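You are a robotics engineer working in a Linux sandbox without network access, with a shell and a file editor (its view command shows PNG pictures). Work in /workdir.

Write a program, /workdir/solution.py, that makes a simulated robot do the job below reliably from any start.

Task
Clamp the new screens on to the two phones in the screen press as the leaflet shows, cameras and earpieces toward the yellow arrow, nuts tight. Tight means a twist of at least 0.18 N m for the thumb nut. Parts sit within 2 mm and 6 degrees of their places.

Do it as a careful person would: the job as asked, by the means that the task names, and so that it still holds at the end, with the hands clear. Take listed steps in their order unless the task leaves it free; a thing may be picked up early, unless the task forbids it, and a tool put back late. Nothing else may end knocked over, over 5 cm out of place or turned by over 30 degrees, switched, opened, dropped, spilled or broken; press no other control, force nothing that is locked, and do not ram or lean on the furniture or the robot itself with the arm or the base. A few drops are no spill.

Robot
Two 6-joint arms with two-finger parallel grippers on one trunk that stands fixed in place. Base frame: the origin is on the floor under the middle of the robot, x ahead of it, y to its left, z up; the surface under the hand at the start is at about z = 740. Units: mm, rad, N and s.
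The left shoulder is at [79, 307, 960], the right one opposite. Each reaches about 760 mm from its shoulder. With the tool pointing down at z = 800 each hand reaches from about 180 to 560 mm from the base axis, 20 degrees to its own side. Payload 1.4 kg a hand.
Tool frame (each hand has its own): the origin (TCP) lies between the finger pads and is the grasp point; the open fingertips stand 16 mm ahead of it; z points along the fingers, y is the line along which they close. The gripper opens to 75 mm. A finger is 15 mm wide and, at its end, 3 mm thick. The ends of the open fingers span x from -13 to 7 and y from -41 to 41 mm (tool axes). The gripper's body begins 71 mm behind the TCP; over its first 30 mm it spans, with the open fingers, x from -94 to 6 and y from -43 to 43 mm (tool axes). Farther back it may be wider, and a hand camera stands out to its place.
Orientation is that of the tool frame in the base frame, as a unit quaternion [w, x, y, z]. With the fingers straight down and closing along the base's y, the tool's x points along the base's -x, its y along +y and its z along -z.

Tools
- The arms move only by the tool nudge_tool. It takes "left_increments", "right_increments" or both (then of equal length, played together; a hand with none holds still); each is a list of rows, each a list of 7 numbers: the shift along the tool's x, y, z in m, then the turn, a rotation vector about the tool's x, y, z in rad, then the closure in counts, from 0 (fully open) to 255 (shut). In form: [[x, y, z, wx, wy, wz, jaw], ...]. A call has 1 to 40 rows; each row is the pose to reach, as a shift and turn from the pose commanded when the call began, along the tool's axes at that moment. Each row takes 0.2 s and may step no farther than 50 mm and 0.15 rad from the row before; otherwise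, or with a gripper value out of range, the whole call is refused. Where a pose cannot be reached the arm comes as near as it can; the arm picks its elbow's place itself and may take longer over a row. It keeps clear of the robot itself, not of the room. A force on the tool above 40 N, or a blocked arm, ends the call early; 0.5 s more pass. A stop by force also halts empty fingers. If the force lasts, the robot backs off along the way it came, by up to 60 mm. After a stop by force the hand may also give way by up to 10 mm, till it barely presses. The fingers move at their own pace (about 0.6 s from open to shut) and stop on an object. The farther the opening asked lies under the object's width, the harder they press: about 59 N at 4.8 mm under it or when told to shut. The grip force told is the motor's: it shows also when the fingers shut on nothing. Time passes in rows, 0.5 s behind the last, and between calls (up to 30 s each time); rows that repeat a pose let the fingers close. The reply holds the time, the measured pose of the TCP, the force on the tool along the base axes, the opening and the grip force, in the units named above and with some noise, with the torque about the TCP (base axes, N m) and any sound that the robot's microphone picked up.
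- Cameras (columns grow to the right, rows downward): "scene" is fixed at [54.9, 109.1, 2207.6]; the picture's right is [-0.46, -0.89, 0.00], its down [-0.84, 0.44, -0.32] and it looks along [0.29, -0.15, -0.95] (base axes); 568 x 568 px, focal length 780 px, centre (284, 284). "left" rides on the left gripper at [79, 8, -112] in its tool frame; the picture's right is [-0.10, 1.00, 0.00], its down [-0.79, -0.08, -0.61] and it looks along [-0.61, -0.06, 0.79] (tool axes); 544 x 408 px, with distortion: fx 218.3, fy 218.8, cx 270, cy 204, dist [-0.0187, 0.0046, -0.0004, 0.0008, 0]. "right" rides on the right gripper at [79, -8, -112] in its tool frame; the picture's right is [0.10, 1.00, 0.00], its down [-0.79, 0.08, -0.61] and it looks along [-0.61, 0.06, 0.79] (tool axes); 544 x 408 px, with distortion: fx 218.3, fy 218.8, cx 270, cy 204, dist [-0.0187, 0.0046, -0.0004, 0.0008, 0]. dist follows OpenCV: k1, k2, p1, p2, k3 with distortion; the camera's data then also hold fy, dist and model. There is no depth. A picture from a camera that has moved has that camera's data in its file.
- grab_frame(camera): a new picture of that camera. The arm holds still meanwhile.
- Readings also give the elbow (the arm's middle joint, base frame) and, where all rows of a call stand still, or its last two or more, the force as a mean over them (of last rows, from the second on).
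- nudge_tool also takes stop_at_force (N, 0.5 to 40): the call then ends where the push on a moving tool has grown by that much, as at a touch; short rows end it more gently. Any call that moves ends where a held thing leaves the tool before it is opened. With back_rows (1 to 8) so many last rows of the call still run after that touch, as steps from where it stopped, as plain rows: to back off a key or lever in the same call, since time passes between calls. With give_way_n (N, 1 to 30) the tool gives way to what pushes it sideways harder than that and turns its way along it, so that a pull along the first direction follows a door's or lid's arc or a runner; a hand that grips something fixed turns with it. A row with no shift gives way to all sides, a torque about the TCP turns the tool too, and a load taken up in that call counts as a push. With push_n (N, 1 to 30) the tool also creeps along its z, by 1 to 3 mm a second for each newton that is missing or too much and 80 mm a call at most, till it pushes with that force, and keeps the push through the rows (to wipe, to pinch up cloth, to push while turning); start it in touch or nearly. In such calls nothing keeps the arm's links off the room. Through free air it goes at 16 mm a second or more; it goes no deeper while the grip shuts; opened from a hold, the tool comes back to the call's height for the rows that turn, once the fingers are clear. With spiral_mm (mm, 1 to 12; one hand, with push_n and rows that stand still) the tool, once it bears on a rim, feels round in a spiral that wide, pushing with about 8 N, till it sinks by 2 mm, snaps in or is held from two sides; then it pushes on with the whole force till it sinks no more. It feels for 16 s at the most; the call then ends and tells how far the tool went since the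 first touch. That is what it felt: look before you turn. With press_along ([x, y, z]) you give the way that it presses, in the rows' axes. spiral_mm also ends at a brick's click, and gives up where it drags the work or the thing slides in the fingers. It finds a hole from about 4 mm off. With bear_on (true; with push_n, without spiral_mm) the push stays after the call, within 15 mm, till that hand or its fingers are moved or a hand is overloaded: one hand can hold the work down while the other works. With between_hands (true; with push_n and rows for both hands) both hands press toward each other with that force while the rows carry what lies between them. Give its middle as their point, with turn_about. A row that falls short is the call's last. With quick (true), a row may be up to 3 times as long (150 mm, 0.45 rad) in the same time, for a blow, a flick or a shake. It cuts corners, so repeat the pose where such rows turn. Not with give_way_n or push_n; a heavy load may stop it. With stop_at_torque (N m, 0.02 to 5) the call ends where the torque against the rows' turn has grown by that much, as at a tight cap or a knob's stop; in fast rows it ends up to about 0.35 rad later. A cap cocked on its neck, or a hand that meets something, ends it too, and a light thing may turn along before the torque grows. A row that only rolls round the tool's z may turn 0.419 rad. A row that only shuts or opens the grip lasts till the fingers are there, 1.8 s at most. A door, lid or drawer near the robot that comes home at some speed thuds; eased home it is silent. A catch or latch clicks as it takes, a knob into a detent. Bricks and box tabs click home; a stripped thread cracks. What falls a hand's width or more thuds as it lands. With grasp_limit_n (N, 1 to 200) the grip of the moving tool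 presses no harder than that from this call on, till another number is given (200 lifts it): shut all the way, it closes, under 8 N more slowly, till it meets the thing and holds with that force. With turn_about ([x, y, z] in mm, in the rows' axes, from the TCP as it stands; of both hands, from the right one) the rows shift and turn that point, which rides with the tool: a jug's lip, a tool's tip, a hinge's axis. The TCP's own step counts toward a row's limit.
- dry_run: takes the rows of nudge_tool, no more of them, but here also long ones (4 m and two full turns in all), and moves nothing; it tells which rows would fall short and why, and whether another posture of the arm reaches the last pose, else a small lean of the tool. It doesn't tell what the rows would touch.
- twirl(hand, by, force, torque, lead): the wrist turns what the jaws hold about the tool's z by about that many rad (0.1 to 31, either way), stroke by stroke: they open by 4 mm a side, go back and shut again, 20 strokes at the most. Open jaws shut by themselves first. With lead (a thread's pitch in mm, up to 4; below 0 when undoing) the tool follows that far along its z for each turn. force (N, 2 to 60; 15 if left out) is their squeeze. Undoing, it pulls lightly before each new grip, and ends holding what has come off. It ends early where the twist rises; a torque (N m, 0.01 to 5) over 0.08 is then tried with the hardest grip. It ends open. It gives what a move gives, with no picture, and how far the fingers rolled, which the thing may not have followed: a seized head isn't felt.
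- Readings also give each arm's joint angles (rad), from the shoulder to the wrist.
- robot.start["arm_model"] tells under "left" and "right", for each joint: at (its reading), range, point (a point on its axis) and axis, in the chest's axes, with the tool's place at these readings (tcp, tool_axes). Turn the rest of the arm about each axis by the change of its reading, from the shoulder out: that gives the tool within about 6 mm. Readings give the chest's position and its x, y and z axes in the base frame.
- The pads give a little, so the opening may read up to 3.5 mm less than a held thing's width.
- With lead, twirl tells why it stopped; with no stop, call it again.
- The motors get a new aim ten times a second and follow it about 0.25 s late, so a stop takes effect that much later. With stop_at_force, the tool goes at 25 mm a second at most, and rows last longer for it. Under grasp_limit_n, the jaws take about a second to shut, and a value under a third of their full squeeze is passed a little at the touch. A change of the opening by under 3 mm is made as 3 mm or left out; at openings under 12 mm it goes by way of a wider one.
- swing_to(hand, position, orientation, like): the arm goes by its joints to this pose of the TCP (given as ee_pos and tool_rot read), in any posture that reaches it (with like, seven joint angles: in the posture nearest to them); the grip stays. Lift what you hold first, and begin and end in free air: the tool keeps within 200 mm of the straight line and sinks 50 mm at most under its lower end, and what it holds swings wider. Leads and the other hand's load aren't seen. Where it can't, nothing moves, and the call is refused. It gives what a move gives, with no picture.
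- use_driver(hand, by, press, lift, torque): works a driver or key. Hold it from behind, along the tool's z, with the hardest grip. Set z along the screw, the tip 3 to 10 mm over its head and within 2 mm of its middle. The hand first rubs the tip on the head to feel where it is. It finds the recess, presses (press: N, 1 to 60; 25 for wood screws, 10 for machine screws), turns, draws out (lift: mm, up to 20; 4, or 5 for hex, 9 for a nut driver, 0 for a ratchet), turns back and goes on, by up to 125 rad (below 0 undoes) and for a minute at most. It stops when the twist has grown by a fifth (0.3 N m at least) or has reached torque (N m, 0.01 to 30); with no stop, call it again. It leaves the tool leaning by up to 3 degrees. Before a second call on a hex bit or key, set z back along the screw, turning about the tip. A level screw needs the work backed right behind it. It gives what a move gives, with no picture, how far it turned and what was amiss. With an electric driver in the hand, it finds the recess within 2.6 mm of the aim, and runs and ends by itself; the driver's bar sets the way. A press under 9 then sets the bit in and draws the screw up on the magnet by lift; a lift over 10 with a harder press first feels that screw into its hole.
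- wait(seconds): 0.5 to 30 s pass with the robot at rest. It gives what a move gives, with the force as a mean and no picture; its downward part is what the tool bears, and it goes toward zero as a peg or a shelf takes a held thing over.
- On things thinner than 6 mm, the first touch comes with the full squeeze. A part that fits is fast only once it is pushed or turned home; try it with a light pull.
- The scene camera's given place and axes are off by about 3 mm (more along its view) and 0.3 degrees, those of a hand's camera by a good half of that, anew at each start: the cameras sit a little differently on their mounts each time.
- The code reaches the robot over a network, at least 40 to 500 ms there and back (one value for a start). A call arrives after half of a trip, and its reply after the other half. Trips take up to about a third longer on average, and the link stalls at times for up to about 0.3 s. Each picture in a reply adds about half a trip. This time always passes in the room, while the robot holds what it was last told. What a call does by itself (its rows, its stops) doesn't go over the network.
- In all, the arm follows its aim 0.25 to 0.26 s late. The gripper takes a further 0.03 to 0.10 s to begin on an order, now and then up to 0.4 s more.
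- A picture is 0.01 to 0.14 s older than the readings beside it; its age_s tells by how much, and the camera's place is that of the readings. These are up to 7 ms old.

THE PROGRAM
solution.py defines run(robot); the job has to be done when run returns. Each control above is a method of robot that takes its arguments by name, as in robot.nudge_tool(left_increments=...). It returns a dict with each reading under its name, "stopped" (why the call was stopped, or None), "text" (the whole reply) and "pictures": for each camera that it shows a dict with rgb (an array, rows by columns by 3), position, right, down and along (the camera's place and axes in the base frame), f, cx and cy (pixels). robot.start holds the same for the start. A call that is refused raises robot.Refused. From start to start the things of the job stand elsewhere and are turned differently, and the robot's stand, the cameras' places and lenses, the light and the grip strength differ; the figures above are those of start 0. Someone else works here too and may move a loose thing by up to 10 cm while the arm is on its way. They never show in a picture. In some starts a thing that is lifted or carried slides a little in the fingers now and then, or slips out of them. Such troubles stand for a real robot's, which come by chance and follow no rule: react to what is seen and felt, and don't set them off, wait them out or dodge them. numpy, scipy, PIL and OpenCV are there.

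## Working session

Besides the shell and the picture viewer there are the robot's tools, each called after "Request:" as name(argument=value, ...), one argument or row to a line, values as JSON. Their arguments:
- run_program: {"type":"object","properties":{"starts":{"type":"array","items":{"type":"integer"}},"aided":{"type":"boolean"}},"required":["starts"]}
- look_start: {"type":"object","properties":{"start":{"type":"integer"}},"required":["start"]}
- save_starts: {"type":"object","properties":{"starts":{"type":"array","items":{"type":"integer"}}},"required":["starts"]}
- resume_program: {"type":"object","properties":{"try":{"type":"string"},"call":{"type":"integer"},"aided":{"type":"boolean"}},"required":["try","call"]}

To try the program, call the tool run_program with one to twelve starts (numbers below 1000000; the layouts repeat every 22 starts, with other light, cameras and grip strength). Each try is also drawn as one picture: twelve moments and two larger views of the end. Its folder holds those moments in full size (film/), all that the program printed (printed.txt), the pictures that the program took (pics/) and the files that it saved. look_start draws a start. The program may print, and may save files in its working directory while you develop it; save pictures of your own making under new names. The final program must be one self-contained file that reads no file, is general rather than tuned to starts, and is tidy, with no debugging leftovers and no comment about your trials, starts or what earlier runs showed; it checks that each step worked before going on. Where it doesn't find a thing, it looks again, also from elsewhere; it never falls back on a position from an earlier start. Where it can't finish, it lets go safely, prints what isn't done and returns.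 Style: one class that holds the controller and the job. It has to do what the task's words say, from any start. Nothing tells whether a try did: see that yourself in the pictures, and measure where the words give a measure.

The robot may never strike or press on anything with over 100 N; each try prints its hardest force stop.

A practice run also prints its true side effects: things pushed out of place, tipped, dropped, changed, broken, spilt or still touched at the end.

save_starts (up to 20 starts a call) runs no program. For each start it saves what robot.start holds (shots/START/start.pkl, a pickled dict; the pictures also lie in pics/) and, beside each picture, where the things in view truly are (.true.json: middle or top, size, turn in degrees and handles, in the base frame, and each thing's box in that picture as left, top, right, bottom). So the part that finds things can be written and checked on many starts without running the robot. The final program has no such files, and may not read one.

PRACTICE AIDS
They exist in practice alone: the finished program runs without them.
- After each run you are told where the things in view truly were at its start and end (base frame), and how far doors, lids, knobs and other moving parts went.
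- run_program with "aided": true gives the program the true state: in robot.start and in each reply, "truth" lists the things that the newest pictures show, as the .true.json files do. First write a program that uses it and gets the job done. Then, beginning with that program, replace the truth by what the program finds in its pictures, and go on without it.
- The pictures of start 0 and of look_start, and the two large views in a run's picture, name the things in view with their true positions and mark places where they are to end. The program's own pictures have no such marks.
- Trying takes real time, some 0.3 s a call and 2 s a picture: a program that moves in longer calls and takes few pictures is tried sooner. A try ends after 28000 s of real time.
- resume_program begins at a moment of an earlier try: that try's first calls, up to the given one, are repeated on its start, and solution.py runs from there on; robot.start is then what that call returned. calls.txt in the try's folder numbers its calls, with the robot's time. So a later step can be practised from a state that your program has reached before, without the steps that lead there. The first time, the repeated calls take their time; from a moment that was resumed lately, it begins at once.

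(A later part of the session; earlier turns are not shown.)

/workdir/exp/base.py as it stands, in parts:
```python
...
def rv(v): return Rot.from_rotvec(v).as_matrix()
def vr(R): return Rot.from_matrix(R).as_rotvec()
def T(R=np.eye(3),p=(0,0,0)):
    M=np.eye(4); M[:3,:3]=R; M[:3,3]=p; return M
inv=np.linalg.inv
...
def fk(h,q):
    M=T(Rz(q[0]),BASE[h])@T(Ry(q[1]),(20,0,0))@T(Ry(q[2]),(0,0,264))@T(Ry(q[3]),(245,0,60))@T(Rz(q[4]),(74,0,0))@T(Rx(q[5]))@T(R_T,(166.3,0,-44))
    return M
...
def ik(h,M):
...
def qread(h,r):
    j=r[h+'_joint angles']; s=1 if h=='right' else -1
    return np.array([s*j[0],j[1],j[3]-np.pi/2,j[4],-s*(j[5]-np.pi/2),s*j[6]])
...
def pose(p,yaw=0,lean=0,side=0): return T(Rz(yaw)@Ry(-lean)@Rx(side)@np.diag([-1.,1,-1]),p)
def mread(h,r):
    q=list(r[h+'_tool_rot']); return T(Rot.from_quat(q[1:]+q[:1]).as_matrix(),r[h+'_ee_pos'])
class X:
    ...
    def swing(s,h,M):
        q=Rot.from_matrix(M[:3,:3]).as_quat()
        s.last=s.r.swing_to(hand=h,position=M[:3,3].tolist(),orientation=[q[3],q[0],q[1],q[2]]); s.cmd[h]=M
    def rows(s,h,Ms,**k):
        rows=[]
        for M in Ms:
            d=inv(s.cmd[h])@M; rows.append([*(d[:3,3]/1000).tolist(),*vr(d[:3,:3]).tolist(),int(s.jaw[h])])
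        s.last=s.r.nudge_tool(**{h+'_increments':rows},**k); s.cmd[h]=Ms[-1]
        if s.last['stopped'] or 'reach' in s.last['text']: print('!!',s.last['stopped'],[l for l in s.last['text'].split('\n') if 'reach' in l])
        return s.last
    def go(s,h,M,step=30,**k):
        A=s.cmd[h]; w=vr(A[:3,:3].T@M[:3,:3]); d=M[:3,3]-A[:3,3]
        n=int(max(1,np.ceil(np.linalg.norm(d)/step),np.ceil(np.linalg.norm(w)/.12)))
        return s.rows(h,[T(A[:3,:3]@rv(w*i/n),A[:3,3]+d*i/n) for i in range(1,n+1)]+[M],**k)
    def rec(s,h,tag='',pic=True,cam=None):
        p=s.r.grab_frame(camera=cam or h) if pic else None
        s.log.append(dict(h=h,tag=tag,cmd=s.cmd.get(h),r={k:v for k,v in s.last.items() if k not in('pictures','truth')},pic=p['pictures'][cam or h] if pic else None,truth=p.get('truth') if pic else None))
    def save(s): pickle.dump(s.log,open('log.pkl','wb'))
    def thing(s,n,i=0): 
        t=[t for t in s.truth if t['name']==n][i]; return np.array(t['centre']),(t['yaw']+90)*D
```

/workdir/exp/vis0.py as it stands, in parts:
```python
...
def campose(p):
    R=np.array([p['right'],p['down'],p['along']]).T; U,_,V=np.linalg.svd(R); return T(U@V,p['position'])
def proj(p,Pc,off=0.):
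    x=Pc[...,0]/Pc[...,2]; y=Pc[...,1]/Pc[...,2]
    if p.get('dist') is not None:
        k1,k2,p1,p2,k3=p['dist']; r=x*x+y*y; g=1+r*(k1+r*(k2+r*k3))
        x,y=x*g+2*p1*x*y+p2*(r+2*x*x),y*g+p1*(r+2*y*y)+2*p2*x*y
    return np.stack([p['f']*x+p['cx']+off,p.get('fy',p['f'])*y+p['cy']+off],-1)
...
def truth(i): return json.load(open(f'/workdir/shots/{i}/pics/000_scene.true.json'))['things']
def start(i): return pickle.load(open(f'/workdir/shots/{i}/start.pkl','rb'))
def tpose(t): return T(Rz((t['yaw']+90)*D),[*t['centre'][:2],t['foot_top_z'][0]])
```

View /workdir/v/a.png

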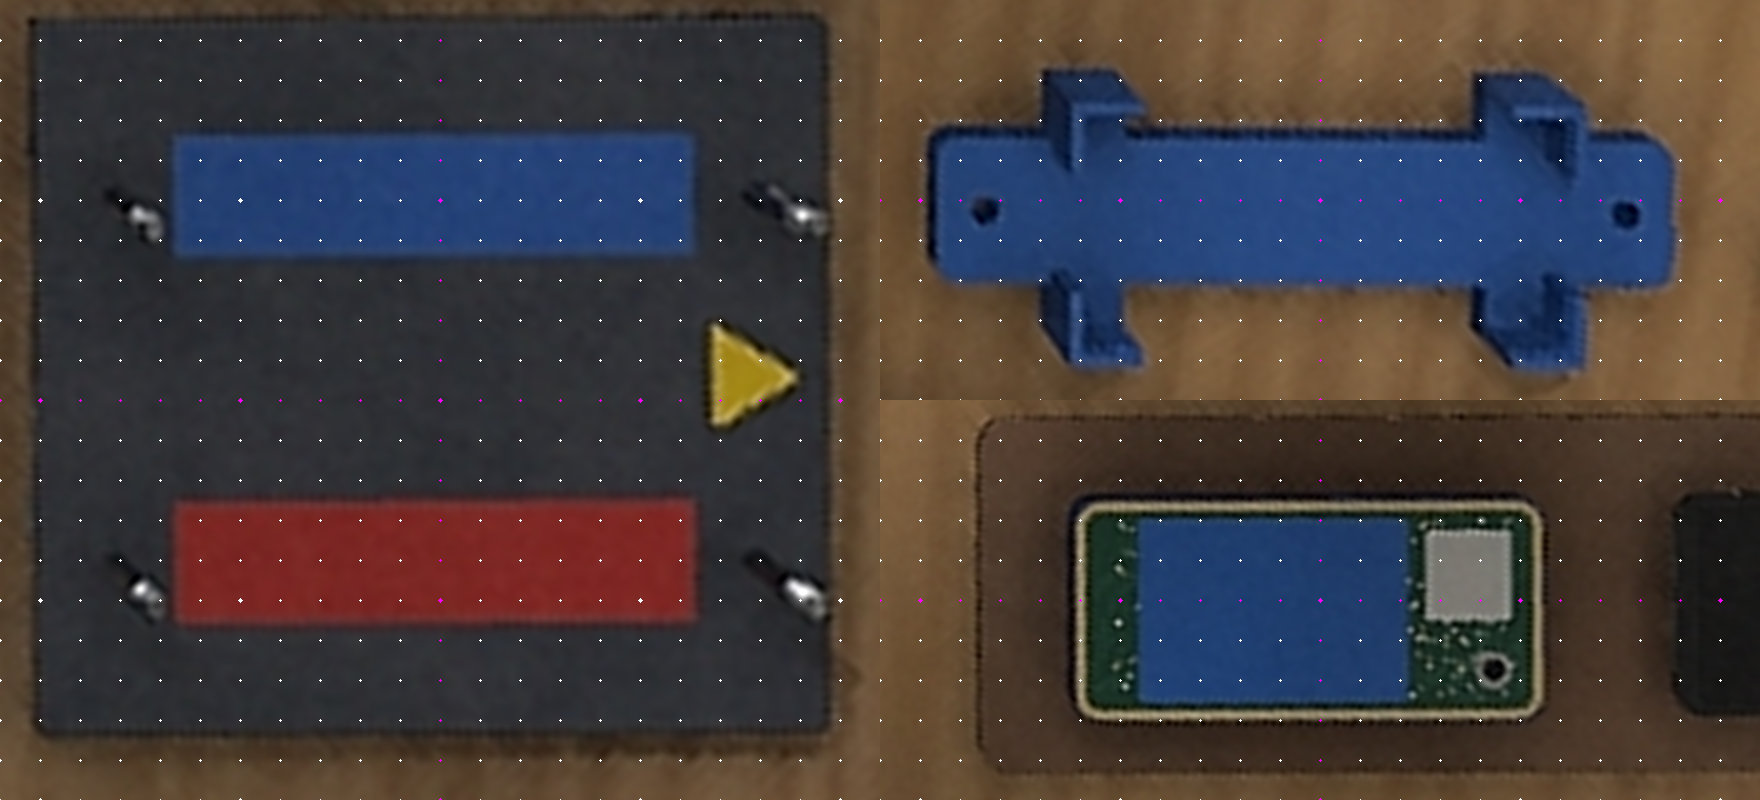

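```bash
cd /workdir; cat > exp/cal.py <<'E'
from exp.vis0 import *
from scipy.optimize import least_squares
def box(x0,x1,y0,y1):
    x0,x1=sorted((x0,x1)); y0,y1=sorted((y0,y1)); return np.array([[x0,y0],[x1,y0],[x1,y1],[x0,y1]],float)
def rounded(hx,hy,r,n=4):
    a=np.linspace(0,np.pi/2,n+1)
    return np.vstack([np.c_[sx*(hx-r)+r*np.cos(a+k*np.pi/2),sy*(hy-r)+r*np.sin(a+k*np.pi/2)] for k,(sx,sy) in enumerate([(1,1),(-1,1),(-1,-1),(1,-1)])])
def disc(x,y,r,n=16):
    a=np.arange(n)*2*np.pi/n; r=r/np.cos(np.pi/n); return np.c_[x+r*np.cos(a),y+r*np.sin(a)]
def shape(solids,step=2.,like=None):
    P=[];Tn=[];own=[];pl=[];st=[];cnt=[];k=0;top=[]
    for i,(poly,z0,z1,c) in enumerate(solids):
        e=np.roll(poly,-1,0)-poly; l=np.linalg.norm(e,axis=1); t=e/l[:,None]; n=np.c_[t[:,1],-t[:,0]]
        st.append(len(pl)); pl+=list(np.c_[n,0*l,(n*poly).sum(1)])+[[0,0,1,z1],[0,0,-1,-z0]]
        for a,ee,ll,tt in zip(poly,e,l,t):
            m=like['cnt'][k] if like else max(1,int(round(ll/step))); cnt.append(m); k+=1
            xy=a+np.outer((np.arange(m)+.5)/m,ee)
            for z in ([z1,z0] if z1-z0>.5 else [z1]):
                P.append(np.c_[xy,np.full(m,z)]); Tn.append(np.tile([*tt,0],(m,1))); own+=[i]*m; top+=[z==z1]*m
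    return dict(P=np.vstack(P),T=np.vstack(Tn),own=np.array(own),pl=np.array(pl,float),st=np.array(st),cnt=cnt,col=np.array([s[3] for s in solids]+['']),top=np.array(top))
def cast(S,M,rays):
    Mi=inv(M); d=rays@Mi[:3,:3].T; den=d@S['pl'][:,:3].T+1e-12; t=(S['pl'][:,3]-S['pl'][:,:3]@Mi[:3,3])/den
    a=np.maximum.reduceat(np.where(den<0,t,0),S['st'],1); b=np.minimum.reduceat(np.where(den>0,t,1e9),S['st'],1)
    a=np.where(a<b,a,np.inf); i=a.argmin(1); z=a.min(1); return np.where(np.isfinite(z),i,-1),z
def gmask(L):
    m=np.percentile([l['pic']['rgb'].max(2) for l in L],85,axis=0)<110
    return cv2.dilate(cv2.morphologyEx(m.astype(np.uint8),cv2.MORPH_OPEN,np.ones((3,3))),np.ones((11,11)))>0
def measure(p,S,M,R,mask,off=-.5,clear=1.8,gamma=1.):
    Pc=ap(M,S['P']); P2=ap(M,S['P']+.1*S['T']); uv=proj(p,Pc,off); t=proj(p,P2,off)-uv; t/=np.linalg.norm(t,axis=1)[:,None]; n=np.c_[-t[:,1],t[:,0]]
    H,W=p['rgb'].shape[:2]
    ok=(Pc[:,2]>20)&(uv[:,0]>4)&(uv[:,0]<W-5)&(uv[:,1]>4)&(uv[:,1]<H-5)&(np.abs(Pc[:,:2]/Pc[:,2:]).max(1)<1.5)
    i=np.where(ok)[0]
    if mask is not None: i=i[~mask[uv[i,1].astype(int),uv[i,0].astype(int)]]
    if len(i)==0: return i,uv[i],n[i]
    ray=Pc[i]/Pc[i,2:]; dn=np.c_[n[i],0*i]/p['f']
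    a,za=cast(S,M,ray-.03*dn); b,_=cast(S,M,ray+.03*dn); a2,_=cast(S,M,ray-clear*dn); b2,_=cast(S,M,ray+clear*dn); C=S['col']
    i=i[(C[a]==C[S['own'][i]])&(np.abs(za-Pc[i,2])<1)&(C[a]!=C[b])&(C[a2]==C[a])&(C[b2]==C[b])]
    if len(i)==0: return i,uv[i],n[i]
    s=np.arange(-R-2.5,R+2.51,.25); xy=(uv[i,None]+s[None,:,None]*n[i,None]).astype(np.float32)
    pr=cv2.remap(((p['rgb']/255.)**gamma).astype(np.float32),xy[...,0],xy[...,1],cv2.INTER_CUBIC,borderMode=cv2.BORDER_REPLICATE)
    g=np.linalg.norm(pr[:,6:]-pr[:,:-6],axis=2); sg=s[3:-3]
    k=(g*np.exp(-.5*(sg/R)**2)*(np.abs(sg)<=R)).argmax(1); k=np.clip(k,7,len(sg)-8); r=np.arange(len(i))
    for _ in range(3): k=np.clip(k+np.stack([g[r,k-1],g[r,k],g[r,k+1]]).argmax(0)-1,3,len(sg)-4)
    y0,y1,y2=g[r,k-2],g[r,k],g[r,k+2]; d=sg[k]+.5*np.clip(.5*(y0-y2)/(y0-2*y1+y2-1e-9),-1,1)
    good=y1>.04
    return i[good],(uv[i]+d[:,None]*n[i])[good],n[i][good]
def ex(x): return T(rv(x[3:6]),x[:3])
def lg(M): return np.r_[M[:3,3],vr(M[:3,:3])]
def fit(p,S,M,mask,ranges=(14,10,6,3,1.5),off=-.5,prior=True):
    M0=M
    for R in ranges:
        i,uv,n=measure(p,S,M,R,mask,off)
        if len(i)<20: return M,0,9
        f=lambda x:np.r_[((proj(p,ap(M@ex(x),S['P'][i]),off)-uv)*n).sum(1)]
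        o=least_squares(lambda x:np.r_[f(x),np.tile(x*[0,0,.01,1,1,0]*R,10)],np.zeros(6),loss='cauchy',f_scale=R/5,x_scale=[1,1,1,.01,.01,.01]); r=f(o.x); M=M@ex(o.x)
    return M,len(i),np.median(np.abs(r))
def draw(p,S,M,mask,sc=2):
    im=cv2.resize(p['rgb'],None,fx=sc,fy=sc,interpolation=cv2.INTER_CUBIC); i,uv,n=measure(p,S,M,1.5,mask)
    q=proj(p,ap(M,S['P'][i]),-.5)
    for a,b in zip(q,uv):
        e=np.linalg.norm(a-b); x,y=np.round((a+.5)*sc-.5).astype(int); im[y,x]=(0,255,0) if e<.5 else (255,255,0)
    return im
def press(g):
    z=g['z']
    return [(rounded(100,90,g['r'],2),0,z,'slate'),(box(g['x0'],g['x1'],g['y0'],g['y1']),z,z+g['dz'],'blue'),(box(g['x0'],g['x1'],g['y2'],g['y3']),z,z+g['dz'],'red'),
      (np.array([[g['t0'],-g['tw']],[g['t1'],0],[g['t0'],g['tw']]]),z,z+g['dz'],'yellow')]+[(disc(a*g['px'],b*g['py'],g['pr']),z,g['pz'],'steel') for a in(1,-1) for b in (1,-1)]
G=dict(z=12,r=2,x0=-65,x1=65,y0=31,y1=61,y2=-61,y3=-31,dz=.1,t0=69,t1=92,tw=13,px=80,py=46,pr=3,pz=62.7)
def bundle(views,fn,g,free,mask,off=-.5,cam=False,use=None,it=3,gamma=1.):
    g=dict(g); S0=shape(fn(g)); extra=np.zeros(3)
    for _ in range(it):
        S=shape(fn(g),like=S0); dP=[(shape(fn({**g,k:g[k]+.01}),like=S0)['P']-S['P'])/.01 for k in free]
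        ms=[measure(p,S,M,1.5,mask,off,gamma=gamma) for p,M in views]
        if use: ms=[tuple(a[use(S,m[0])] for a in m) for m in ms]
        x=np.zeros(len(free))
        for _ in range(6):
            nf=len(free)+3; A=np.zeros((nf+6*len(views),)*2); b=np.zeros(len(A)); rs=[]
            for v,((p,M),(i,uv,n)) in enumerate(zip(views,ms)):
                P=S['P'][i]+sum(xx*d[i] for xx,d in zip(x,dP))
                def f(P,M,e): 
                    u=proj(p,ap(M,P),off); return ((u+e[:2]+(u-[p['cx'],p['cy']])*e[2]/200-uv)*n).sum(1)
                r=f(P,M,extra); J=np.array([(f(P+1e-4*d[i],M,extra)-r)/1e-4 for d in dP]+[(f(P,M,extra+1e-4*e)-r)/1e-4*cam for e in np.eye(3)]+[(f(P,M@ex(1e-6*e),extra)-r)/1e-6 for e in np.eye(6)]).T
                w=1/(1+(r/.25)**2); ix=np.r_[:nf,nf+6*v:nf+6*v+6]; A[np.ix_(ix,ix)]+=J.T@(J*w[:,None]); b[ix]-=J.T@(w*r); rs.append(r)
            A+=np.eye(len(A))*1e-2; d=np.linalg.solve(A,b); x+=d[:len(free)]; extra+=d[len(free):nf]
            views=[(p,M@ex(d[nf+6*v:nf+6*v+6])) for v,(p,M) in enumerate(views)]
        for k,xx in zip(free,x): g[k]+=xx
        if 'dz' in g: g['dz']=min(.45,max(g['dz'],.01))
    sd=np.sqrt(np.diag(inv(A)))*.15
    print(' '.join(f'{k}={g[k]:.2f}({s:.2f})' for k,s in zip(free,sd)),'cam',extra,'med',np.median(np.abs(np.concatenate(rs))).round(3))
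    return g,views
E
cat > exp/c1.py <<'E'
from exp.cal import *
L=pickle.load(open('runs/005_start12/log.pkl','rb')); mask=gmask(L); t=truth(12); S=shape(press(G)); W=tpose(t[0])
views=[];ims=[]
for k in [0,1,2,3,4,5,6,7,8,10,12,37,38,39,41,42,43,44,45,46,47]:
    l=L[k];p=l['pic']; M,n,e=fit(p,S,inv(campose(p))@W,mask)
    Mr=mread('right',l['r']); X=inv(Mr)@campose(p); true=W@inv(M)@inv(X)
    print(k,n,round(e,2),'dp',true[:3,3]-Mr[:3,3],'rot world',vr(true[:3,:3]@Mr[:3,:3].T)/D,'tool',lg(inv(Mr)@true)/[1,1,1,D,D,D],'q',qread('right',l['r']))
    ims.append(draw(p,S,M,mask,1))
    if e<.3: views.append((p,M))
cv2.imwrite('v/a.png',np.vstack([np.hstack(ims[k:k+3]) for k in (0,3)])[:,:,::-1])
use=lambda S,i:S['col'][S['own'][i]]!='steel'
for gm in (1,2.2):
    bundle(views,press,G,['z','x0','x1','y0','y1','y2','y3','dz','t0','t1','tw'],mask,cam=True,use=use,gamma=gm)
    bundle(views,press,G,['y0','y3','t0','t1','tw','x1'],mask,cam=True,use=lambda S,i:(S['own'][i]>0)&(S['own'][i]<4),gamma=gm)
E
python3 -m exp.c1
```

```text
0 582 0.24 dp [-0.41 -3.46 -3.76] rot world [-2.15 -1.02 -1.48] tool [-0.34 -3.51  3.72  1.88 -1.49  1.45] q [0.3  0.55 0.07 0.93 0.01 0.52]
1 651 0.24 dp [-2.72 -0.73 -4.77] rot world [-3.11 -1.7  -0.48] tool [ 0.79 -1.31  5.32  2.34 -2.36  1.32] q [ 0.23  0.92 -0.51  1.47  0.14  0.43]
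2 570 0.26 dp [-1.81 -2.32 -2.69] rot world [-1.97 -1.31 -2.13] tool [ 2.05 -2.66  2.15  2.24 -1.71  1.49] q [ 0.39  0.32  0.41  0.57 -0.19  0.58]
3 493 0.27 dp [-2.19 -0.29 -3.19] rot world [-2.76 -1.49 -1.33] tool [ 2.14 -0.77  3.15  2.38 -2.07  1.29] q [ 0.25  0.71 -0.17  1.01 -0.01  0.48]
4 577 0.29 dp [-1.07 -3.06 -1.47] rot world [-3.35 -1.83 -1.56] tool [ 3.2  -0.28  1.53  3.    2.3   1.65] q [ 0.44  0.57  0.1   0.93 -0.   -0.71]
5 595 0.29 dp [ 1.93 -1.42  0.24] rot world [-2.94 -2.56 -0.73] tool [ 0.6  -2.33 -0.05  3.08  1.69  1.83] q [ 0.53  0.78 -0.26  1.32 -0.2  -0.61]
6 478 0.25 dp [-0.37 -4.41 -4.31] rot world [-2.78  0.28 -2.07] tool [ 5.57 -1.45  2.24  1.61  2.64  1.58] q [ 0.3   0.29  0.45  0.55  0.32 -0.81]
7 613 0.37 dp [ 0.98 -2.77 -1.87] rot world [-2.75 -0.85 -1.54] tool [ 0.44 -2.92  1.84  2.86  0.5   1.5 ] q [ 0.37  0.57  0.06  0.92  0.01 -0.1 ]
8 241 0.41 dp [  5.92 -11.98 -21.66] rot world [5.1  5.2  0.83] tool [ -7.97 -10.58  21.73  -3.97   6.11  -0.79] q [-0.15  0.8  -0.25  1.02  0.    0.05]
10 127 0.16 dp [-13.44  -8.12  17.96] rot world [-3.39 -0.29 -1.36] tool [ 11.16 -10.84 -18.08   3.28  -0.98   1.32] q [-0.15  1.03 -0.68  1.2  -0.01  0.06]
12 295 0.38 dp [-13.52  -9.95 -12.49] rot world [ 1.3  -3.71 -2.17] tool [ 9.45  8.9  16.41  2.09 -2.58  3.03] q [ 0.07  0.81 -0.24  1.14 -0.3  -1.09]
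37 436 0.22 dp [ 3.7  -4.72 -3.46] rot world [-1.58 -2.23 -1.54] tool [ 4.07 -4.45  3.4   2.48  1.18  1.52] q [ 0.77  0.26  0.69  0.61  0.01 -0.64]
38 541 0.3 dp [ 5.14 -4.58 -3.77] rot world [-0.16 -3.78 -0.61] tool [ 2.31 -5.82  4.75  3.36 -0.44  1.8 ] q [ 0.89  0.54  0.32  1.   -0.16 -0.5 ]
39 328 0.22 dp [-0.01 -3.22 -6.46] rot world [-2.69 -1.69 -2.08] tool [ 5.1  -0.54  5.08  2.66  2.38  1.3 ] q [ 0.62  0.04  0.92  0.38  0.24 -0.76]
41 217 0.23 dp [-6.98 -3.14 -4.8 ] rot world [-1.5  -1.51 -0.51] tool [ 7.   -2.89  4.92  1.54 -1.46  0.54] q [0.57 0.3  0.67 0.61 0.   0.54]
42 162 0.27 dp [ 4.39 -3.6   5.98] rot world [-2.23  4.28  0.88] tool [-2.09 -3.71 -7.07  2.32  4.32 -0.13] q [0.48 0.52 0.37 0.99 0.14 0.44]
43 369 0.37 dp [ -4.48 -17.15  -0.87] rot world [4.9  2.96 3.39] tool [  4.85 -17.04  -1.1   -5.92   2.83  -1.13] q [ 0.74 -0.02  1.    0.28 -0.27  0.67]
44 421 0.24 dp [-1.99 -1.05 -1.31] rot world [-2.24 -0.8  -1.41] tool [2.2  0.5  1.29 2.23 0.86 1.39] q [ 0.67  0.3   0.65  0.61 -0.01 -0.04]
45 156 0.23 dp [ -2.48   0.55 -22.57] rot world [ 3.    1.7  -0.12] tool [ 1.84  0.31 22.63 -2.56  2.3   0.01] q [ 0.04  1.2  -0.88  1.28 -0.    0.26]
46 138 0.24 dp [-1.33 -1.34 -5.32] rot world [-2.67  2.65 -2.68] tool [ 2.63 -1.58  4.74  3.87  2.    1.53] q [ 0.07  0.77 -0.13  0.62 -0.09  0.28]
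47 355 0.32 dp [  3.85 -11.36  18.67] rot world [-5.88 -0.89 -2.26] tool [  8.61  -8.31 -18.69   3.22   5.03   2.18] q [ 0.14  1.02 -0.59  1.13  0.   -1.01]
z=12.85(0.20) x0=-65.30(0.02) x1=65.28(0.03) y0=31.20(1.50) y1=61.32(0.02) y2=-61.25(0.01) y3=-30.77(0.01) dz=0.45(0.03) t0=67.10(0.03) t1=93.11(0.06) tw=15.33(0.05) cam [-0.25 -1.09 -0.99] med 0.129
y0=30.75(0.01) y3=-30.72(0.01) t0=69.76(0.05) t1=92.49(0.07) tw=13.41(0.03) x1=64.99(0.04) cam [0.37 0.81 0.13] med 0.096
z=7.48(0.22) x0=-65.10(0.02) x1=65.20(0.03) y0=31.59(1.50) y1=61.19(0.02) y2=-61.11(0.02) y3=-31.20(0.02) dz=0.45(0.04) t0=67.15(0.03) t1=92.69(0.06) tw=15.16(0.05) cam [ 0.25 -0.86  0.37] med 0.117
y0=31.11(0.01) y3=-31.09(0.01) t0=70.00(0.05) t1=92.42(0.07) tw=13.19(0.03) x1=65.00(0.04) cam [ 0.26  0.08 -0.23] med 0.095
```

View /workdir/v/a.png

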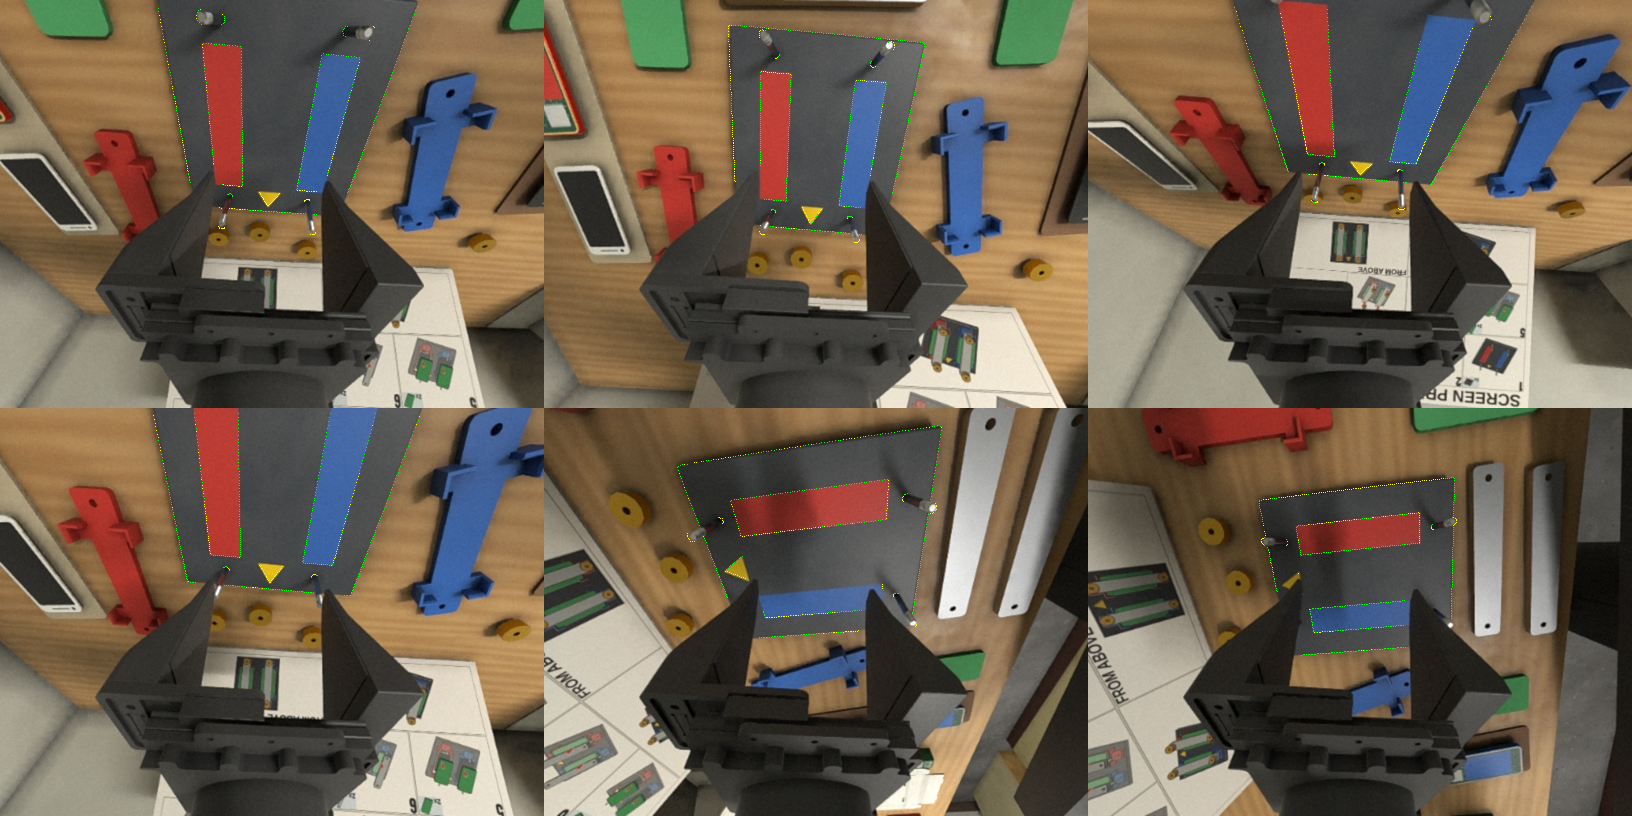

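```bash
cd /workdir; python3 - <<'E'
s=open('exp/cal.py').read()
s=s.replace("z,z+g['dz'],","z+g['dz']-.001,z+g['dz'],").replace("rounded(100,90,g['r'],2)","rounded(g['hx'],g['hy'],g['r'],2)").replace("G=dict(z=12,","G=dict(hx=100,hy=90,z=12,").replace("t0=69,t1=92,tw=13","t0=70,t1=92,tw=13").replace("min(.45,","min(1.5,")
open('exp/cal.py','w').write(s)
E
cat > exp/c1.py <<'E'
from exp.cal import *
L=pickle.load(open('runs/005_start12/log.pkl','rb')); mask=gmask(L); t=truth(12); S=shape(press(G)); W=tpose(t[0])
views=[];ims=[];ks=[]
for k in [0,1,2,3,4,5,6,7,8,10,12,37,38,39,41,42,43,44,45,46,47]:
    l=L[k];p=l['pic']; Mr=mread('right',l['r']); X=inv(Mr)@campose(p); Mg=T(rv(np.array([-2.5,-1.5,-1.5])*D)@Mr[:3,:3],Mr[:3,3]+[0,-2,-3])
    M,n,e=fit(p,S,inv(Mg@X)@W,mask)
    if e<.25: views.append((p,M)); ks.append(k)
print(ks)
use=lambda S,i:(S['col'][S['own'][i]]!='steel')&S['top'][i]
for gm in (1,2.2):
    bundle(views,press,G,['y0','y1','y3','t0','t1','tw'],mask,cam=True,use=lambda S,i:(S['own'][i]>0)&(S['own'][i]<4),gamma=gm)
    g,v=bundle(views,press,G,['hx','hy','y0','y1','y2','y3','dz','t0','t1','tw'],mask,cam=True,use=use,gamma=gm)
for k,(p,M) in zip(ks,v):
    l=L[k];Mr=mread('right',l['r']); X=inv(Mr)@campose(p)
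    true=W@inv(M)@inv(X)
    print(k,'dp',true[:3,3]-Mr[:3,3],'rot world',vr(true[:3,:3]@Mr[:3,:3].T)/D,'tool',lg(inv(Mr)@true)/[1,1,1,D,D,D],'dq',(ik('right',true)[0]-ik('right',Mr)[0])/D)
    ims.append(draw(p,shape(press(g)),M,mask,3)[:750,400:1300])
cv2.imwrite('v/a.png',np.hstack([ims[1],ims[4]])[:,:,::-1])
E
python3 -m exp.c1
```

```text
[1, 2, 10, 37, 41, 43, 44, 46]
y0=30.74(0.03) y1=60.98(0.05) y3=-30.70(0.02) t0=69.70(0.03) t1=92.80(0.10) tw=13.27(0.05) cam [0.83 0.26 0.09] med 0.091
hx=99.79(0.04) hy=89.81(0.04) y0=30.89(0.02) y1=61.18(0.03) y2=-60.97(0.03) y3=-30.63(0.02) dz=1.34(0.04) t0=69.72(0.03) t1=92.93(0.07) tw=13.17(0.04) cam [-0.19 -1.38 -1.52] med 0.112
y0=31.11(0.03) y1=60.91(0.05) y3=-31.07(0.02) t0=70.20(0.03) t1=92.50(0.09) tw=13.03(0.04) cam [ 0.16 -0.36 -0.32] med 0.096
hx=99.98(0.04) hy=89.98(0.04) y0=31.25(0.02) y1=61.13(0.03) y2=-61.06(0.03) y3=-31.06(0.02) dz=0.80(0.04) t0=70.28(0.03) t1=92.68(0.07) tw=12.96(0.04) cam [ 0.11 -0.93 -1.22] med 0.106
1 dp [-1.03  0.   -6.42] rot world [-3.41 -0.87 -0.33] tool [-1.13 -0.21  6.4   2.84 -1.62  1.33] dq [ 1.08 -0.31  1.47 -1.49 -2.95  2.39]
2 dp [ 0.95 -2.4  -4.01] rot world [-2.07 -0.66 -2.08] tool [-0.08 -2.11  4.27  2.45 -1.1   1.36] dq [ 0.7   0.77  0.01 -0.14 -2.82  2.16]
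10 dp [-2.58  1.75 12.44] rot world [-6.13  0.41 -1.48] tool [  2.67   1.1  -12.49   6.11  -0.86   1.39] dq [ 2.1  -1.86  0.78  0.9  -6.2   3.48]
37 dp [ 3.75 -3.81 -2.88] rot world [-2.68 -1.97 -1.6 ] tool [ 3.15 -4.34  2.83  2.41  2.31  1.58] dq [ 0.66  1.27 -0.3  -0.47 -3.31  2.25]
41 dp [-7.21 -0.23 -5.37] rot world [-2.52 -1.29 -1.07] tool [ 7.13  0.02  5.48  2.55 -1.21  1.11] dq [ 2.28 -0.14  1.62 -1.09 -2.75  3.4 ]
43 dp [ 4.01 -2.98 -4.15] rot world [-1.77 -1.46 -2.01] tool [-1.95 -3.06  5.38  2.46 -1.41  1.12] dq [ 0.65  1.58 -0.11 -0.8  -3.    1.91]
44 dp [ 3.33 -2.48 -4.09] rot world [-2.7  -1.94 -1.33] tool [-0.91 -4.01  4.13  3.32  0.28  1.31] dq [ 0.91  1.09 -0.15 -0.68 -3.33  2.23]
46 dp [  4.37  -3.08 -16.26] rot world [ 1.13  6.72 -1.44] tool [ 0.46 -2.   16.99  0.81  6.81  1.23] dq [ -0.97   8.63 -12.43  10.51   1.38   0.84]
```

View /workdir/v/a.png

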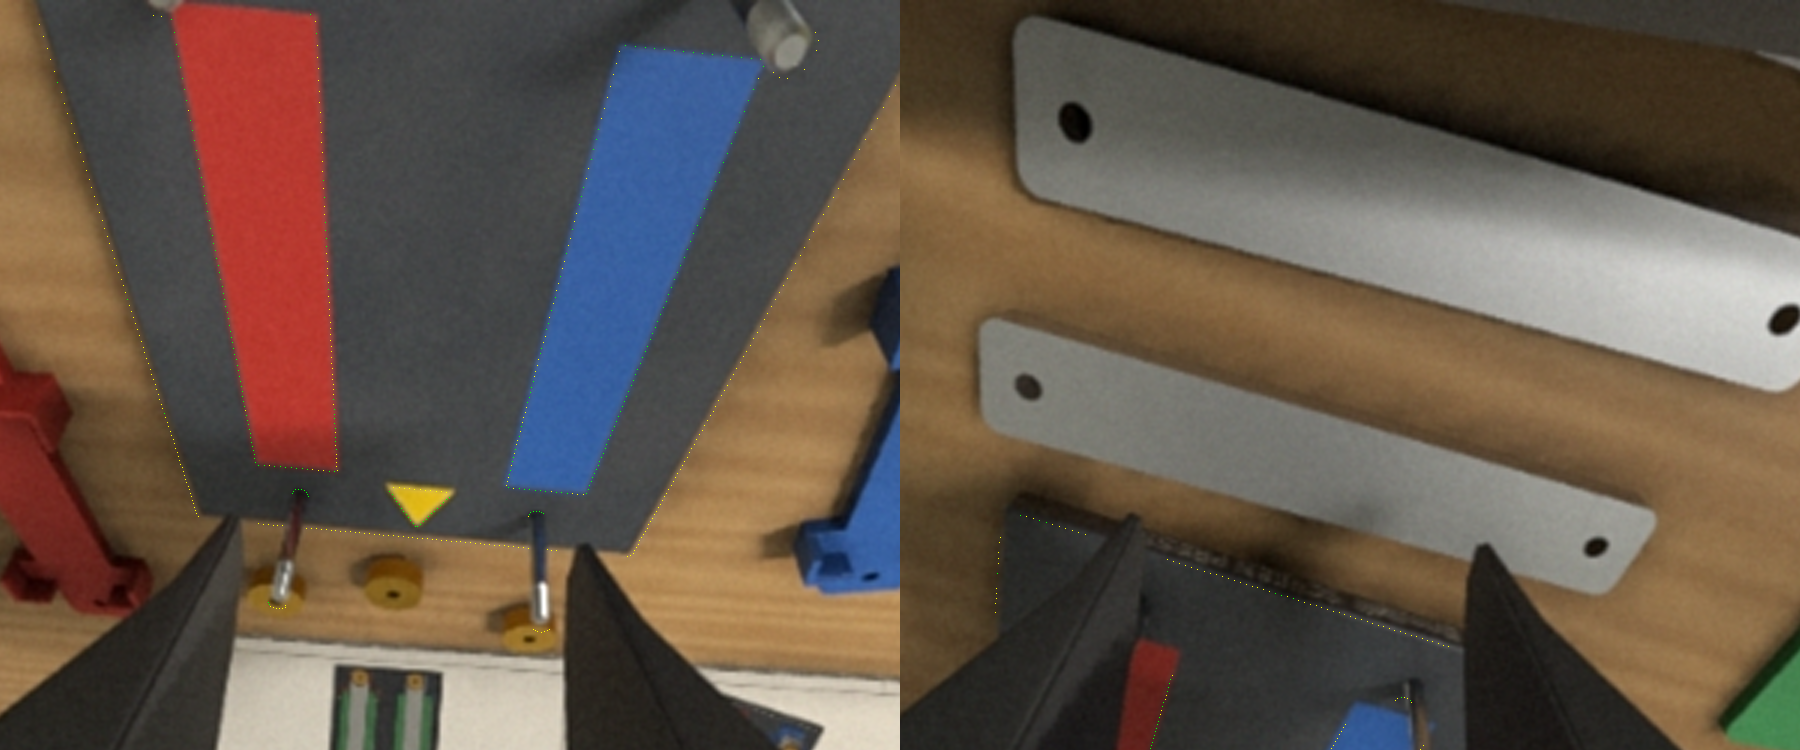

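```bash
cd /workdir; python3 - <<'E'
s=open('exp/cal.py').read()
s=s.replace("gamma=1.)","gamma=2.2)").replace("good=y1>.04","good=y1>.012")
a=s.index("def bundle")
s=s[:a]+'''def tweak(p,e):
    q=dict(p); q['cx']=p['cx']+e[0]; q['cy']=p['cy']+e[1]; q['f']=p['f']+e[2]; q['fy']=p['fy']+e[2]+e[3]; q['dist']=np.array(p['dist'])+np.r_[e[4:8],0]/100; return q
def bundle(views,fn,g,free,mask,off=-.5,cam=0,use=None,it=4,gamma=2.2):
    g=dict(g); S0=shape(fn(g)); tot=np.zeros(8); cam=np.arange(8)<cam
    for _ in range(it):
        extra=np.zeros(8)
        S=shape(fn(g),like=S0); dP=[(shape(fn({**g,k:g[k]+.01}),like=S0)['P']-S['P'])/.01 for k in free]
        ms=[measure(p,S,M,1.5,mask,off,gamma=gamma) for p,M in views]
        if use: ms=[tuple(a[use(S,m[0])] for a in m) for m in ms]
        x=np.zeros(len(free))
        for _ in range(6):
            nf=len(free)+8; A=np.zeros((nf+6*len(views),)*2); b=np.zeros(len(A)); rs=[]
            for v,((p,M),(i,uv,n)) in enumerate(zip(views,ms)):
                P=S['P'][i]+sum(xx*d[i] for xx,d in zip(x,dP))
                def f(P,M,e): return ((proj(tweak(p,e),ap(M,P),off)-uv)*n).sum(1)
                r=f(P,M,extra); J=np.array([(f(P+1e-4*d[i],M,extra)-r)/1e-4 for d in dP]+[(f(P,M,extra+1e-4*e)-r)/1e-4 for e in np.diag(cam)]+[(f(P,M@ex(1e-6*e),extra)-r)/1e-6 for e in np.eye(6)]).T
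                w=1/(1+(r/.25)**2); ix=np.r_[:nf,nf+6*v:nf+6*v+6]; A[np.ix_(ix,ix)]+=J.T@(J*w[:,None]); b[ix]-=J.T@(w*r); rs.append(r)
            A+=np.eye(len(A))*1e-1; d=np.linalg.solve(A,b); x+=d[:len(free)]; extra+=d[len(free):nf]
            views=[(p,M@ex(d[nf+6*v:nf+6*v+6])) for v,(p,M) in enumerate(views)]
        views=[(tweak(p,extra),M) for p,M in views]; tot+=extra
        for k,xx in zip(free,x): g[k]+=xx
        if 'dz' in g: g['dz']=min(1.5,max(g['dz'],.01))
    sd=np.sqrt(np.diag(inv(A)))*.15
    print(' '.join(f'{k}={g[k]:.2f}({s:.2f})' for k,s in zip(free,sd)),'cam',tot[cam],sd[len(free):nf][cam],'med',np.median(np.abs(np.concatenate(rs))).round(3),np.array([np.median(np.abs(r)) for r in rs])[:20])
    return g,views
'''
open('exp/cal.py','w').write(s)
E
cat > exp/c1.py <<'E'
from exp.cal import *
L=pickle.load(open('runs/005_start12/log.pkl','rb')); mask=gmask(L); t=truth(12); S=shape(press(G)); W=tpose(t[0])
views=[];ims=[];ks=[]
for k in [0,1,2,3,4,5,6,7,8,37,38,39,44,45,47]:
    l=L[k];p=l['pic']; Mr=mread('right',l['r']); X=inv(Mr)@campose(p); Mg=T(rv(np.array([-2.5,-1.2,-1.5])*D)@Mr[:3,:3],Mr[:3,3]+[0,-2,-3])
    M,n,e=fit(p,S,inv(Mg@X)@W,mask,(8,5,3,2,1.5)); print(k,n,round(e,2),end='; ')
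    if e<.4: views.append((p,M)); ks.append(k)
print(ks)
use=lambda S,i:(S['col'][S['own'][i]]!='steel')&S['top'][i]
for cam in (0,3,8):
    g,v=bundle(views,press,G,['hx','hy','y0','y1','y2','y3','dz','t0','t1','tw'],mask,cam=cam,use=use)
for k,(p,M) in zip(ks,v):
    l=L[k];Mr=mread('right',l['r']); X=inv(Mr)@campose(p)
    true=W@inv(M)@inv(X)
    print(k,'dp',true[:3,3]-Mr[:3,3],'rot world',vr(true[:3,:3]@Mr[:3,:3].T)/D,'tool',lg(inv(Mr)@true)/[1,1,1,D,D,D],'dq',(ik('right',true)[0]-ik('right',Mr)[0])/D)
    ims.append(draw(p,shape(press(g)),M,mask,3)[:750,400:1300])
cv2.imwrite('v/a.png',np.hstack([ims[1],ims[4]])[:,:,::-1])
E
python3 -m exp.c1
```

```text
0 598 0.2; 1 653 0.16; 2 611 0.24; 3 506 0.2; 4 636 0.22; 5 584 0.2; 6 631 0.21; 7 685 0.23; 8 275 0.26; 37 512 0.2; 38 553 0.63; 39 464 0.19; 44 491 0.19; 45 242 0.35; 47 507 0.54; [0, 1, 2, 3, 4, 5, 6, 7, 8, 37, 39, 44, 45]
hx=100.02(0.02) hy=89.97(0.02) y0=31.14(0.01) y1=60.98(0.01) y2=-60.96(0.01) y3=-31.05(0.01) dz=1.03(0.02) t0=70.10(0.02) t1=92.34(0.05) tw=13.10(0.03) cam [] [] med 0.121 [0.12 0.13 0.11 0.1  0.14 0.16 0.1  0.09 0.25 0.12 0.13 0.1  0.21]
hx=100.06(0.02) hy=89.98(0.02) y0=31.15(0.01) y1=60.99(0.01) y2=-60.95(0.01) y3=-31.04(0.01) dz=1.06(0.02) t0=70.11(0.02) t1=92.36(0.05) tw=13.10(0.03) cam [ 0.23 -1.42 -1.45] [0.05 0.09 0.09] med 0.12 [0.12 0.12 0.11 0.1  0.13 0.15 0.11 0.09 0.23 0.12 0.13 0.1  0.2 ]
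hx=100.06(0.02) hy=89.96(0.02) y0=31.11(0.01) y1=60.96(0.01) y2=-60.95(0.01) y3=-31.05(0.01) dz=1.02(0.03) t0=70.10(0.02) t1=92.34(0.05) tw=13.10(0.03) cam [-0.11  0.72 -0.37 -1.15 -0.19  0.02 -0.13 -0.04] [0.1  0.12 0.1  0.09 0.06 0.02 0.03 0.01] med 0.122 [0.12 0.13 0.11 0.1  0.14 0.16 0.11 0.09 0.23 0.13 0.13 0.1  0.2 ]
0 dp [ 0.78 -2.73 -3.18] rot world [-2.68 -0.81 -1.54] tool [-1.35 -2.53  3.16  2.44 -1.4   1.51] dq [ 0.63  0.1   0.39 -0.42 -2.82  2.14]
1 dp [ 0.42 -0.63 -4.99] rot world [-3.33 -0.89 -0.35] tool [-2.14 -0.5   4.54  2.76 -1.62  1.32] dq [ 0.93 -0.06  0.67 -0.96 -2.92  2.25]
2 dp [ 0.76 -2.46 -2.13] rot world [-2.15 -0.98 -2.09] tool [-0.52 -2.22  2.44  2.46 -1.43  1.37] dq [ 0.81  0.34  0.17 -0.11 -3.05  2.22]
3 dp [ 0.45 -0.45 -3.06] rot world [-2.89 -0.82 -1.31] tool [-0.47 -0.33  3.07  2.66 -1.45  1.26] dq [ 0.98  0.15  0.29 -0.38 -3.04  2.24]
4 dp [ 1.21 -2.6  -1.04] rot world [-3.22 -1.03 -1.58] tool [ 1.87 -2.17  1.04  2.21  2.5   1.66] dq [ 0.83  0.89 -0.62  0.28 -3.27  2.51]
5 dp [ 4.19  0.18 -0.05] rot world [-3.22 -1.91 -0.76] tool [-1.73 -3.79 -0.54  2.61  2.22  1.7 ] dq [ 0.83  1.54 -1.74  0.78 -3.18  2.6 ]
6 dp [-0.74 -2.88 -3.76] rot world [-2.86 -0.03 -2.16] tool [ 4.2  -0.5   2.25  1.94  2.59  1.54] dq [ 1.05  0.38  0.18 -0.41 -3.49  2.47]
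7 dp [ 1.58 -1.71 -2.04] rot world [-2.92 -0.97 -1.56] tool [-0.58 -2.26  2.03  3.06  0.47  1.52] dq [ 0.81  0.59 -0.33 -0.03 -3.1   2.33]
8 dp [  3.91   2.67 -16.44] rot world [ 0.13  1.6  -0.58] tool [-3.14  3.37 16.47  0.19  1.59  0.58] dq [ 0.38  3.77 -2.61  0.44 -0.09  0.96]
37 dp [ 4.41 -2.86 -1.68] rot world [-2.55 -1.99 -1.7 ] tool [ 2.1  -4.84  1.64  2.4   2.17  1.68] dq [ 0.63  1.19 -0.59 -0.21 -3.22  2.32]
39 dp [ 2.32 -3.22 -3.58] rot world [-2.87 -0.97 -1.82] tool [ 3.81 -2.83  2.46  1.93  2.67  1.27] dq [ 1.18  1.22 -0.36 -0.42 -3.5   2.31]
44 dp [ 4.31 -1.96 -2.91] rot world [-2.62 -2.06 -1.41] tool [-2.   -4.26  2.96  3.34  0.14  1.39] dq [ 0.87  0.97 -0.38 -0.49 -3.34  2.26]
45 dp [-1.81  1.15 -1.01] rot world [-3.8   0.05 -1.06] tool [ 1.98  0.74  1.07  3.68 -0.75  1.19] dq [ 1.25 -0.31  0.8  -0.15 -3.7   2.45]
```

```bash
cd /workdir; python3 -c "
from exp.vis0 import *
np.set_printoptions(precision=1)
L=pickle.load(open('runs/005_start12/log.pkl','rb')); pq=None
for l in L[:16]:
    qc=ik('right',l['cmd'])[0]; q=qread('right',l['r'])
    if pq is not None: print('err mrad',(q-qc)*1000,'move',((qc-pq)*1000).round(),l['r']['right_wrist_force'],l['r']['right_moment'])
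    pq=qc
X=np.array([inv(mread('right',l['r']))@campose(l['pic']) for l in L]); np.set_printoptions(precision=4); print(X.mean(0),X.std(0))
print(np.mean([inv(mread('left',start(i)))@campose(start(i)['pictures']['left']) for i in range(22)],0))
print(np.mean([lg(inv(mread('right',l['r']))@fk('right',qread('right',l['r']))) for l in L],0))
"
cat > exp/e2.py <<'E'
def run(robot):
    x=X(robot); h='right'
    x.swing('left',pose([250,400,950]))
    c,yaw=x.thing('screen press')
    M=pose(c+[0,0,80],yaw,-5*D); x.swing(h,pose([300,-250,950])); x.go(h,M); q=ik(h,M)[0]; x.rec(h,'init')
    for j in range(6):
        st=[.005,.005,.005,.01,.01,.01][j]
        for d in [1,2,3,4,5,4,3,2,1,0,-1,-2,-3,0]:
            q2=q.copy(); q2[j]+=d*st; x.rows(h,[fk(h,q2)]*2); x.rec(h,f'j{j}')
    for k in range(3):
        x.last=robot.wait(seconds=5); x.rec(h,'wait')
    for jaw in range(0,256,17):
        x.jaw[h]=jaw; x.rows(h,[x.cmd[h]]*2); x.rec(h,'jaw')
    x.save()
E
cat exp/base.py exp/e2.py > solution.py
```

```text
err mrad [  4.1 -17.5  14.3 -11.5  -8.8   9. ] move [ -82.  372. -612.  557.  149. -106.] [-5.5, -1.3, -1.1] [-0.04, -0.09, -0.04]
err mrad [ -3.7  15.8 -10.5  10.6  11.2  -3.5] move [ 170. -635.  951. -921. -348.  165.] [1.5, 0.4, -0.2] [0.02, 0.1, -0.01]
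err mrad [  8.1 -21.2  19.4 -17.8 -14.2  11.2] move [-146.  426. -611.  473.  199. -117.] [-6.6, -0.7, -0.1] [-0.06, -0.04, -0.03]
err mrad [ -4.3  20.7 -12.5  16.2  -2.2  12.1] move [  202.  -182.   303.  -121.     0. -1194.] [3.9, 1.7, -0.5] [0.0, 0.05, -0.04]
err mrad [ -1.8 -16.4  11.5  -9.   10.1  -3.9] move [  84.  247. -384.  421. -205.  113.] [-3.8, -2.9, 0.5] [0.06, 0.01, 0.0]
err mrad [  4.   15.8 -11.7  14.7 -11.    5.6] move [-231. -514.  732. -795.  534. -212.] [4.4, 1.0, -0.6] [-0.07, 0.06, -0.02]
err mrad [ -3.  -17.4  16.4 -16.6  10.8 -10.8] move [  77.  309. -416.  399. -329.  726.] [-3.9, -1.2, 0.1] [0.09, 0.0, 0.03]
err mrad [  0.6 -13.  -12.6  15.    1.8  -7.9] move [-525.  221. -290.   69.    0.  156.] [-1.0, 0.4, 1.4] [-0.02, 0.06, 0.06]
err mrad [ -4.9  16.9 -10.9  14.7  14.2  -9. ] move [   9. -320.  494. -523.  -24.    5.] [4.3, -0.3, -0.6] [0.05, 0.02, 0.07]
err mrad [  3.7 -19.5  18.4 -14.5  -9.2   3.3] move [ -16.  563. -947.  732.   24.  -11.] [-12.8, 3.0, -0.2] [-0.03, -0.08, -0.01]
err mrad [ -3.3  23.3 -13.4  15.5  -3.2  10.5] move [  115.  -362.   662.  -300.     0. -1281.] [3.8, -0.7, -1.0] [0.03, 0.06, -0.03]
err mrad [ -4.5 -15.6  11.1 -11.8  13.   -8.9] move [ 116.  135. -214.  239. -311.  141.] [-0.7, -0.4, -0.5] [0.09, -0.03, 0.03]
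err mrad [  5.7  16.3  -5.5  12.  -10.9  12.4] move [-292. -243.  340. -336.  741. -300.] [4.3, -0.9, -0.2] [-0.03, 0.06, -0.04]
err mrad [ -4.7 -12.8   6.3 -10.1  11.8  -7.1] move [ 132.  196. -281.  163. -430.  813.] [-3.4, -0.5, 0.7] [0.05, -0.04, 0.02]
err mrad [-0.4 -9.7 -5.8  7.9  1.8 -9.6] move [-423. -429.  754. -325.    0.  153.] [0.5, 0.2, 1.5] [0.01, 0.04, -0.03]
[[   0.0976   -0.7871   -0.6091   78.9356]
 [   0.9952    0.0768    0.0602   -7.216 ]
 [  -0.0006   -0.6121    0.7908 -112.3186]
 [   0.        0.        0.        1.    ]] [[0.0008 0.0006 0.0007 0.22  ]
 [0.0001 0.0008 0.0008 0.242 ]
 [0.0008 0.0007 0.0006 0.1718]
 [0.     0.     0.     0.    ]]
[[  -0.0971   -0.7872   -0.609    80.1661]
 [   0.9953   -0.0765   -0.0598    7.9588]
 [   0.0004   -0.6119    0.7909 -112.3967]
 [   0.        0.        0.        1.    ]]Traceback (most recent call last):
  File "<string>", line 11, in <module>
    print(np.mean([lg(inv(mread('right',l['r']))@fk('right',qread('right',l['r']))) for l in L],0))
                   ^^
NameError: name 'lg' is not defined. Did you mean: 'l'?
```

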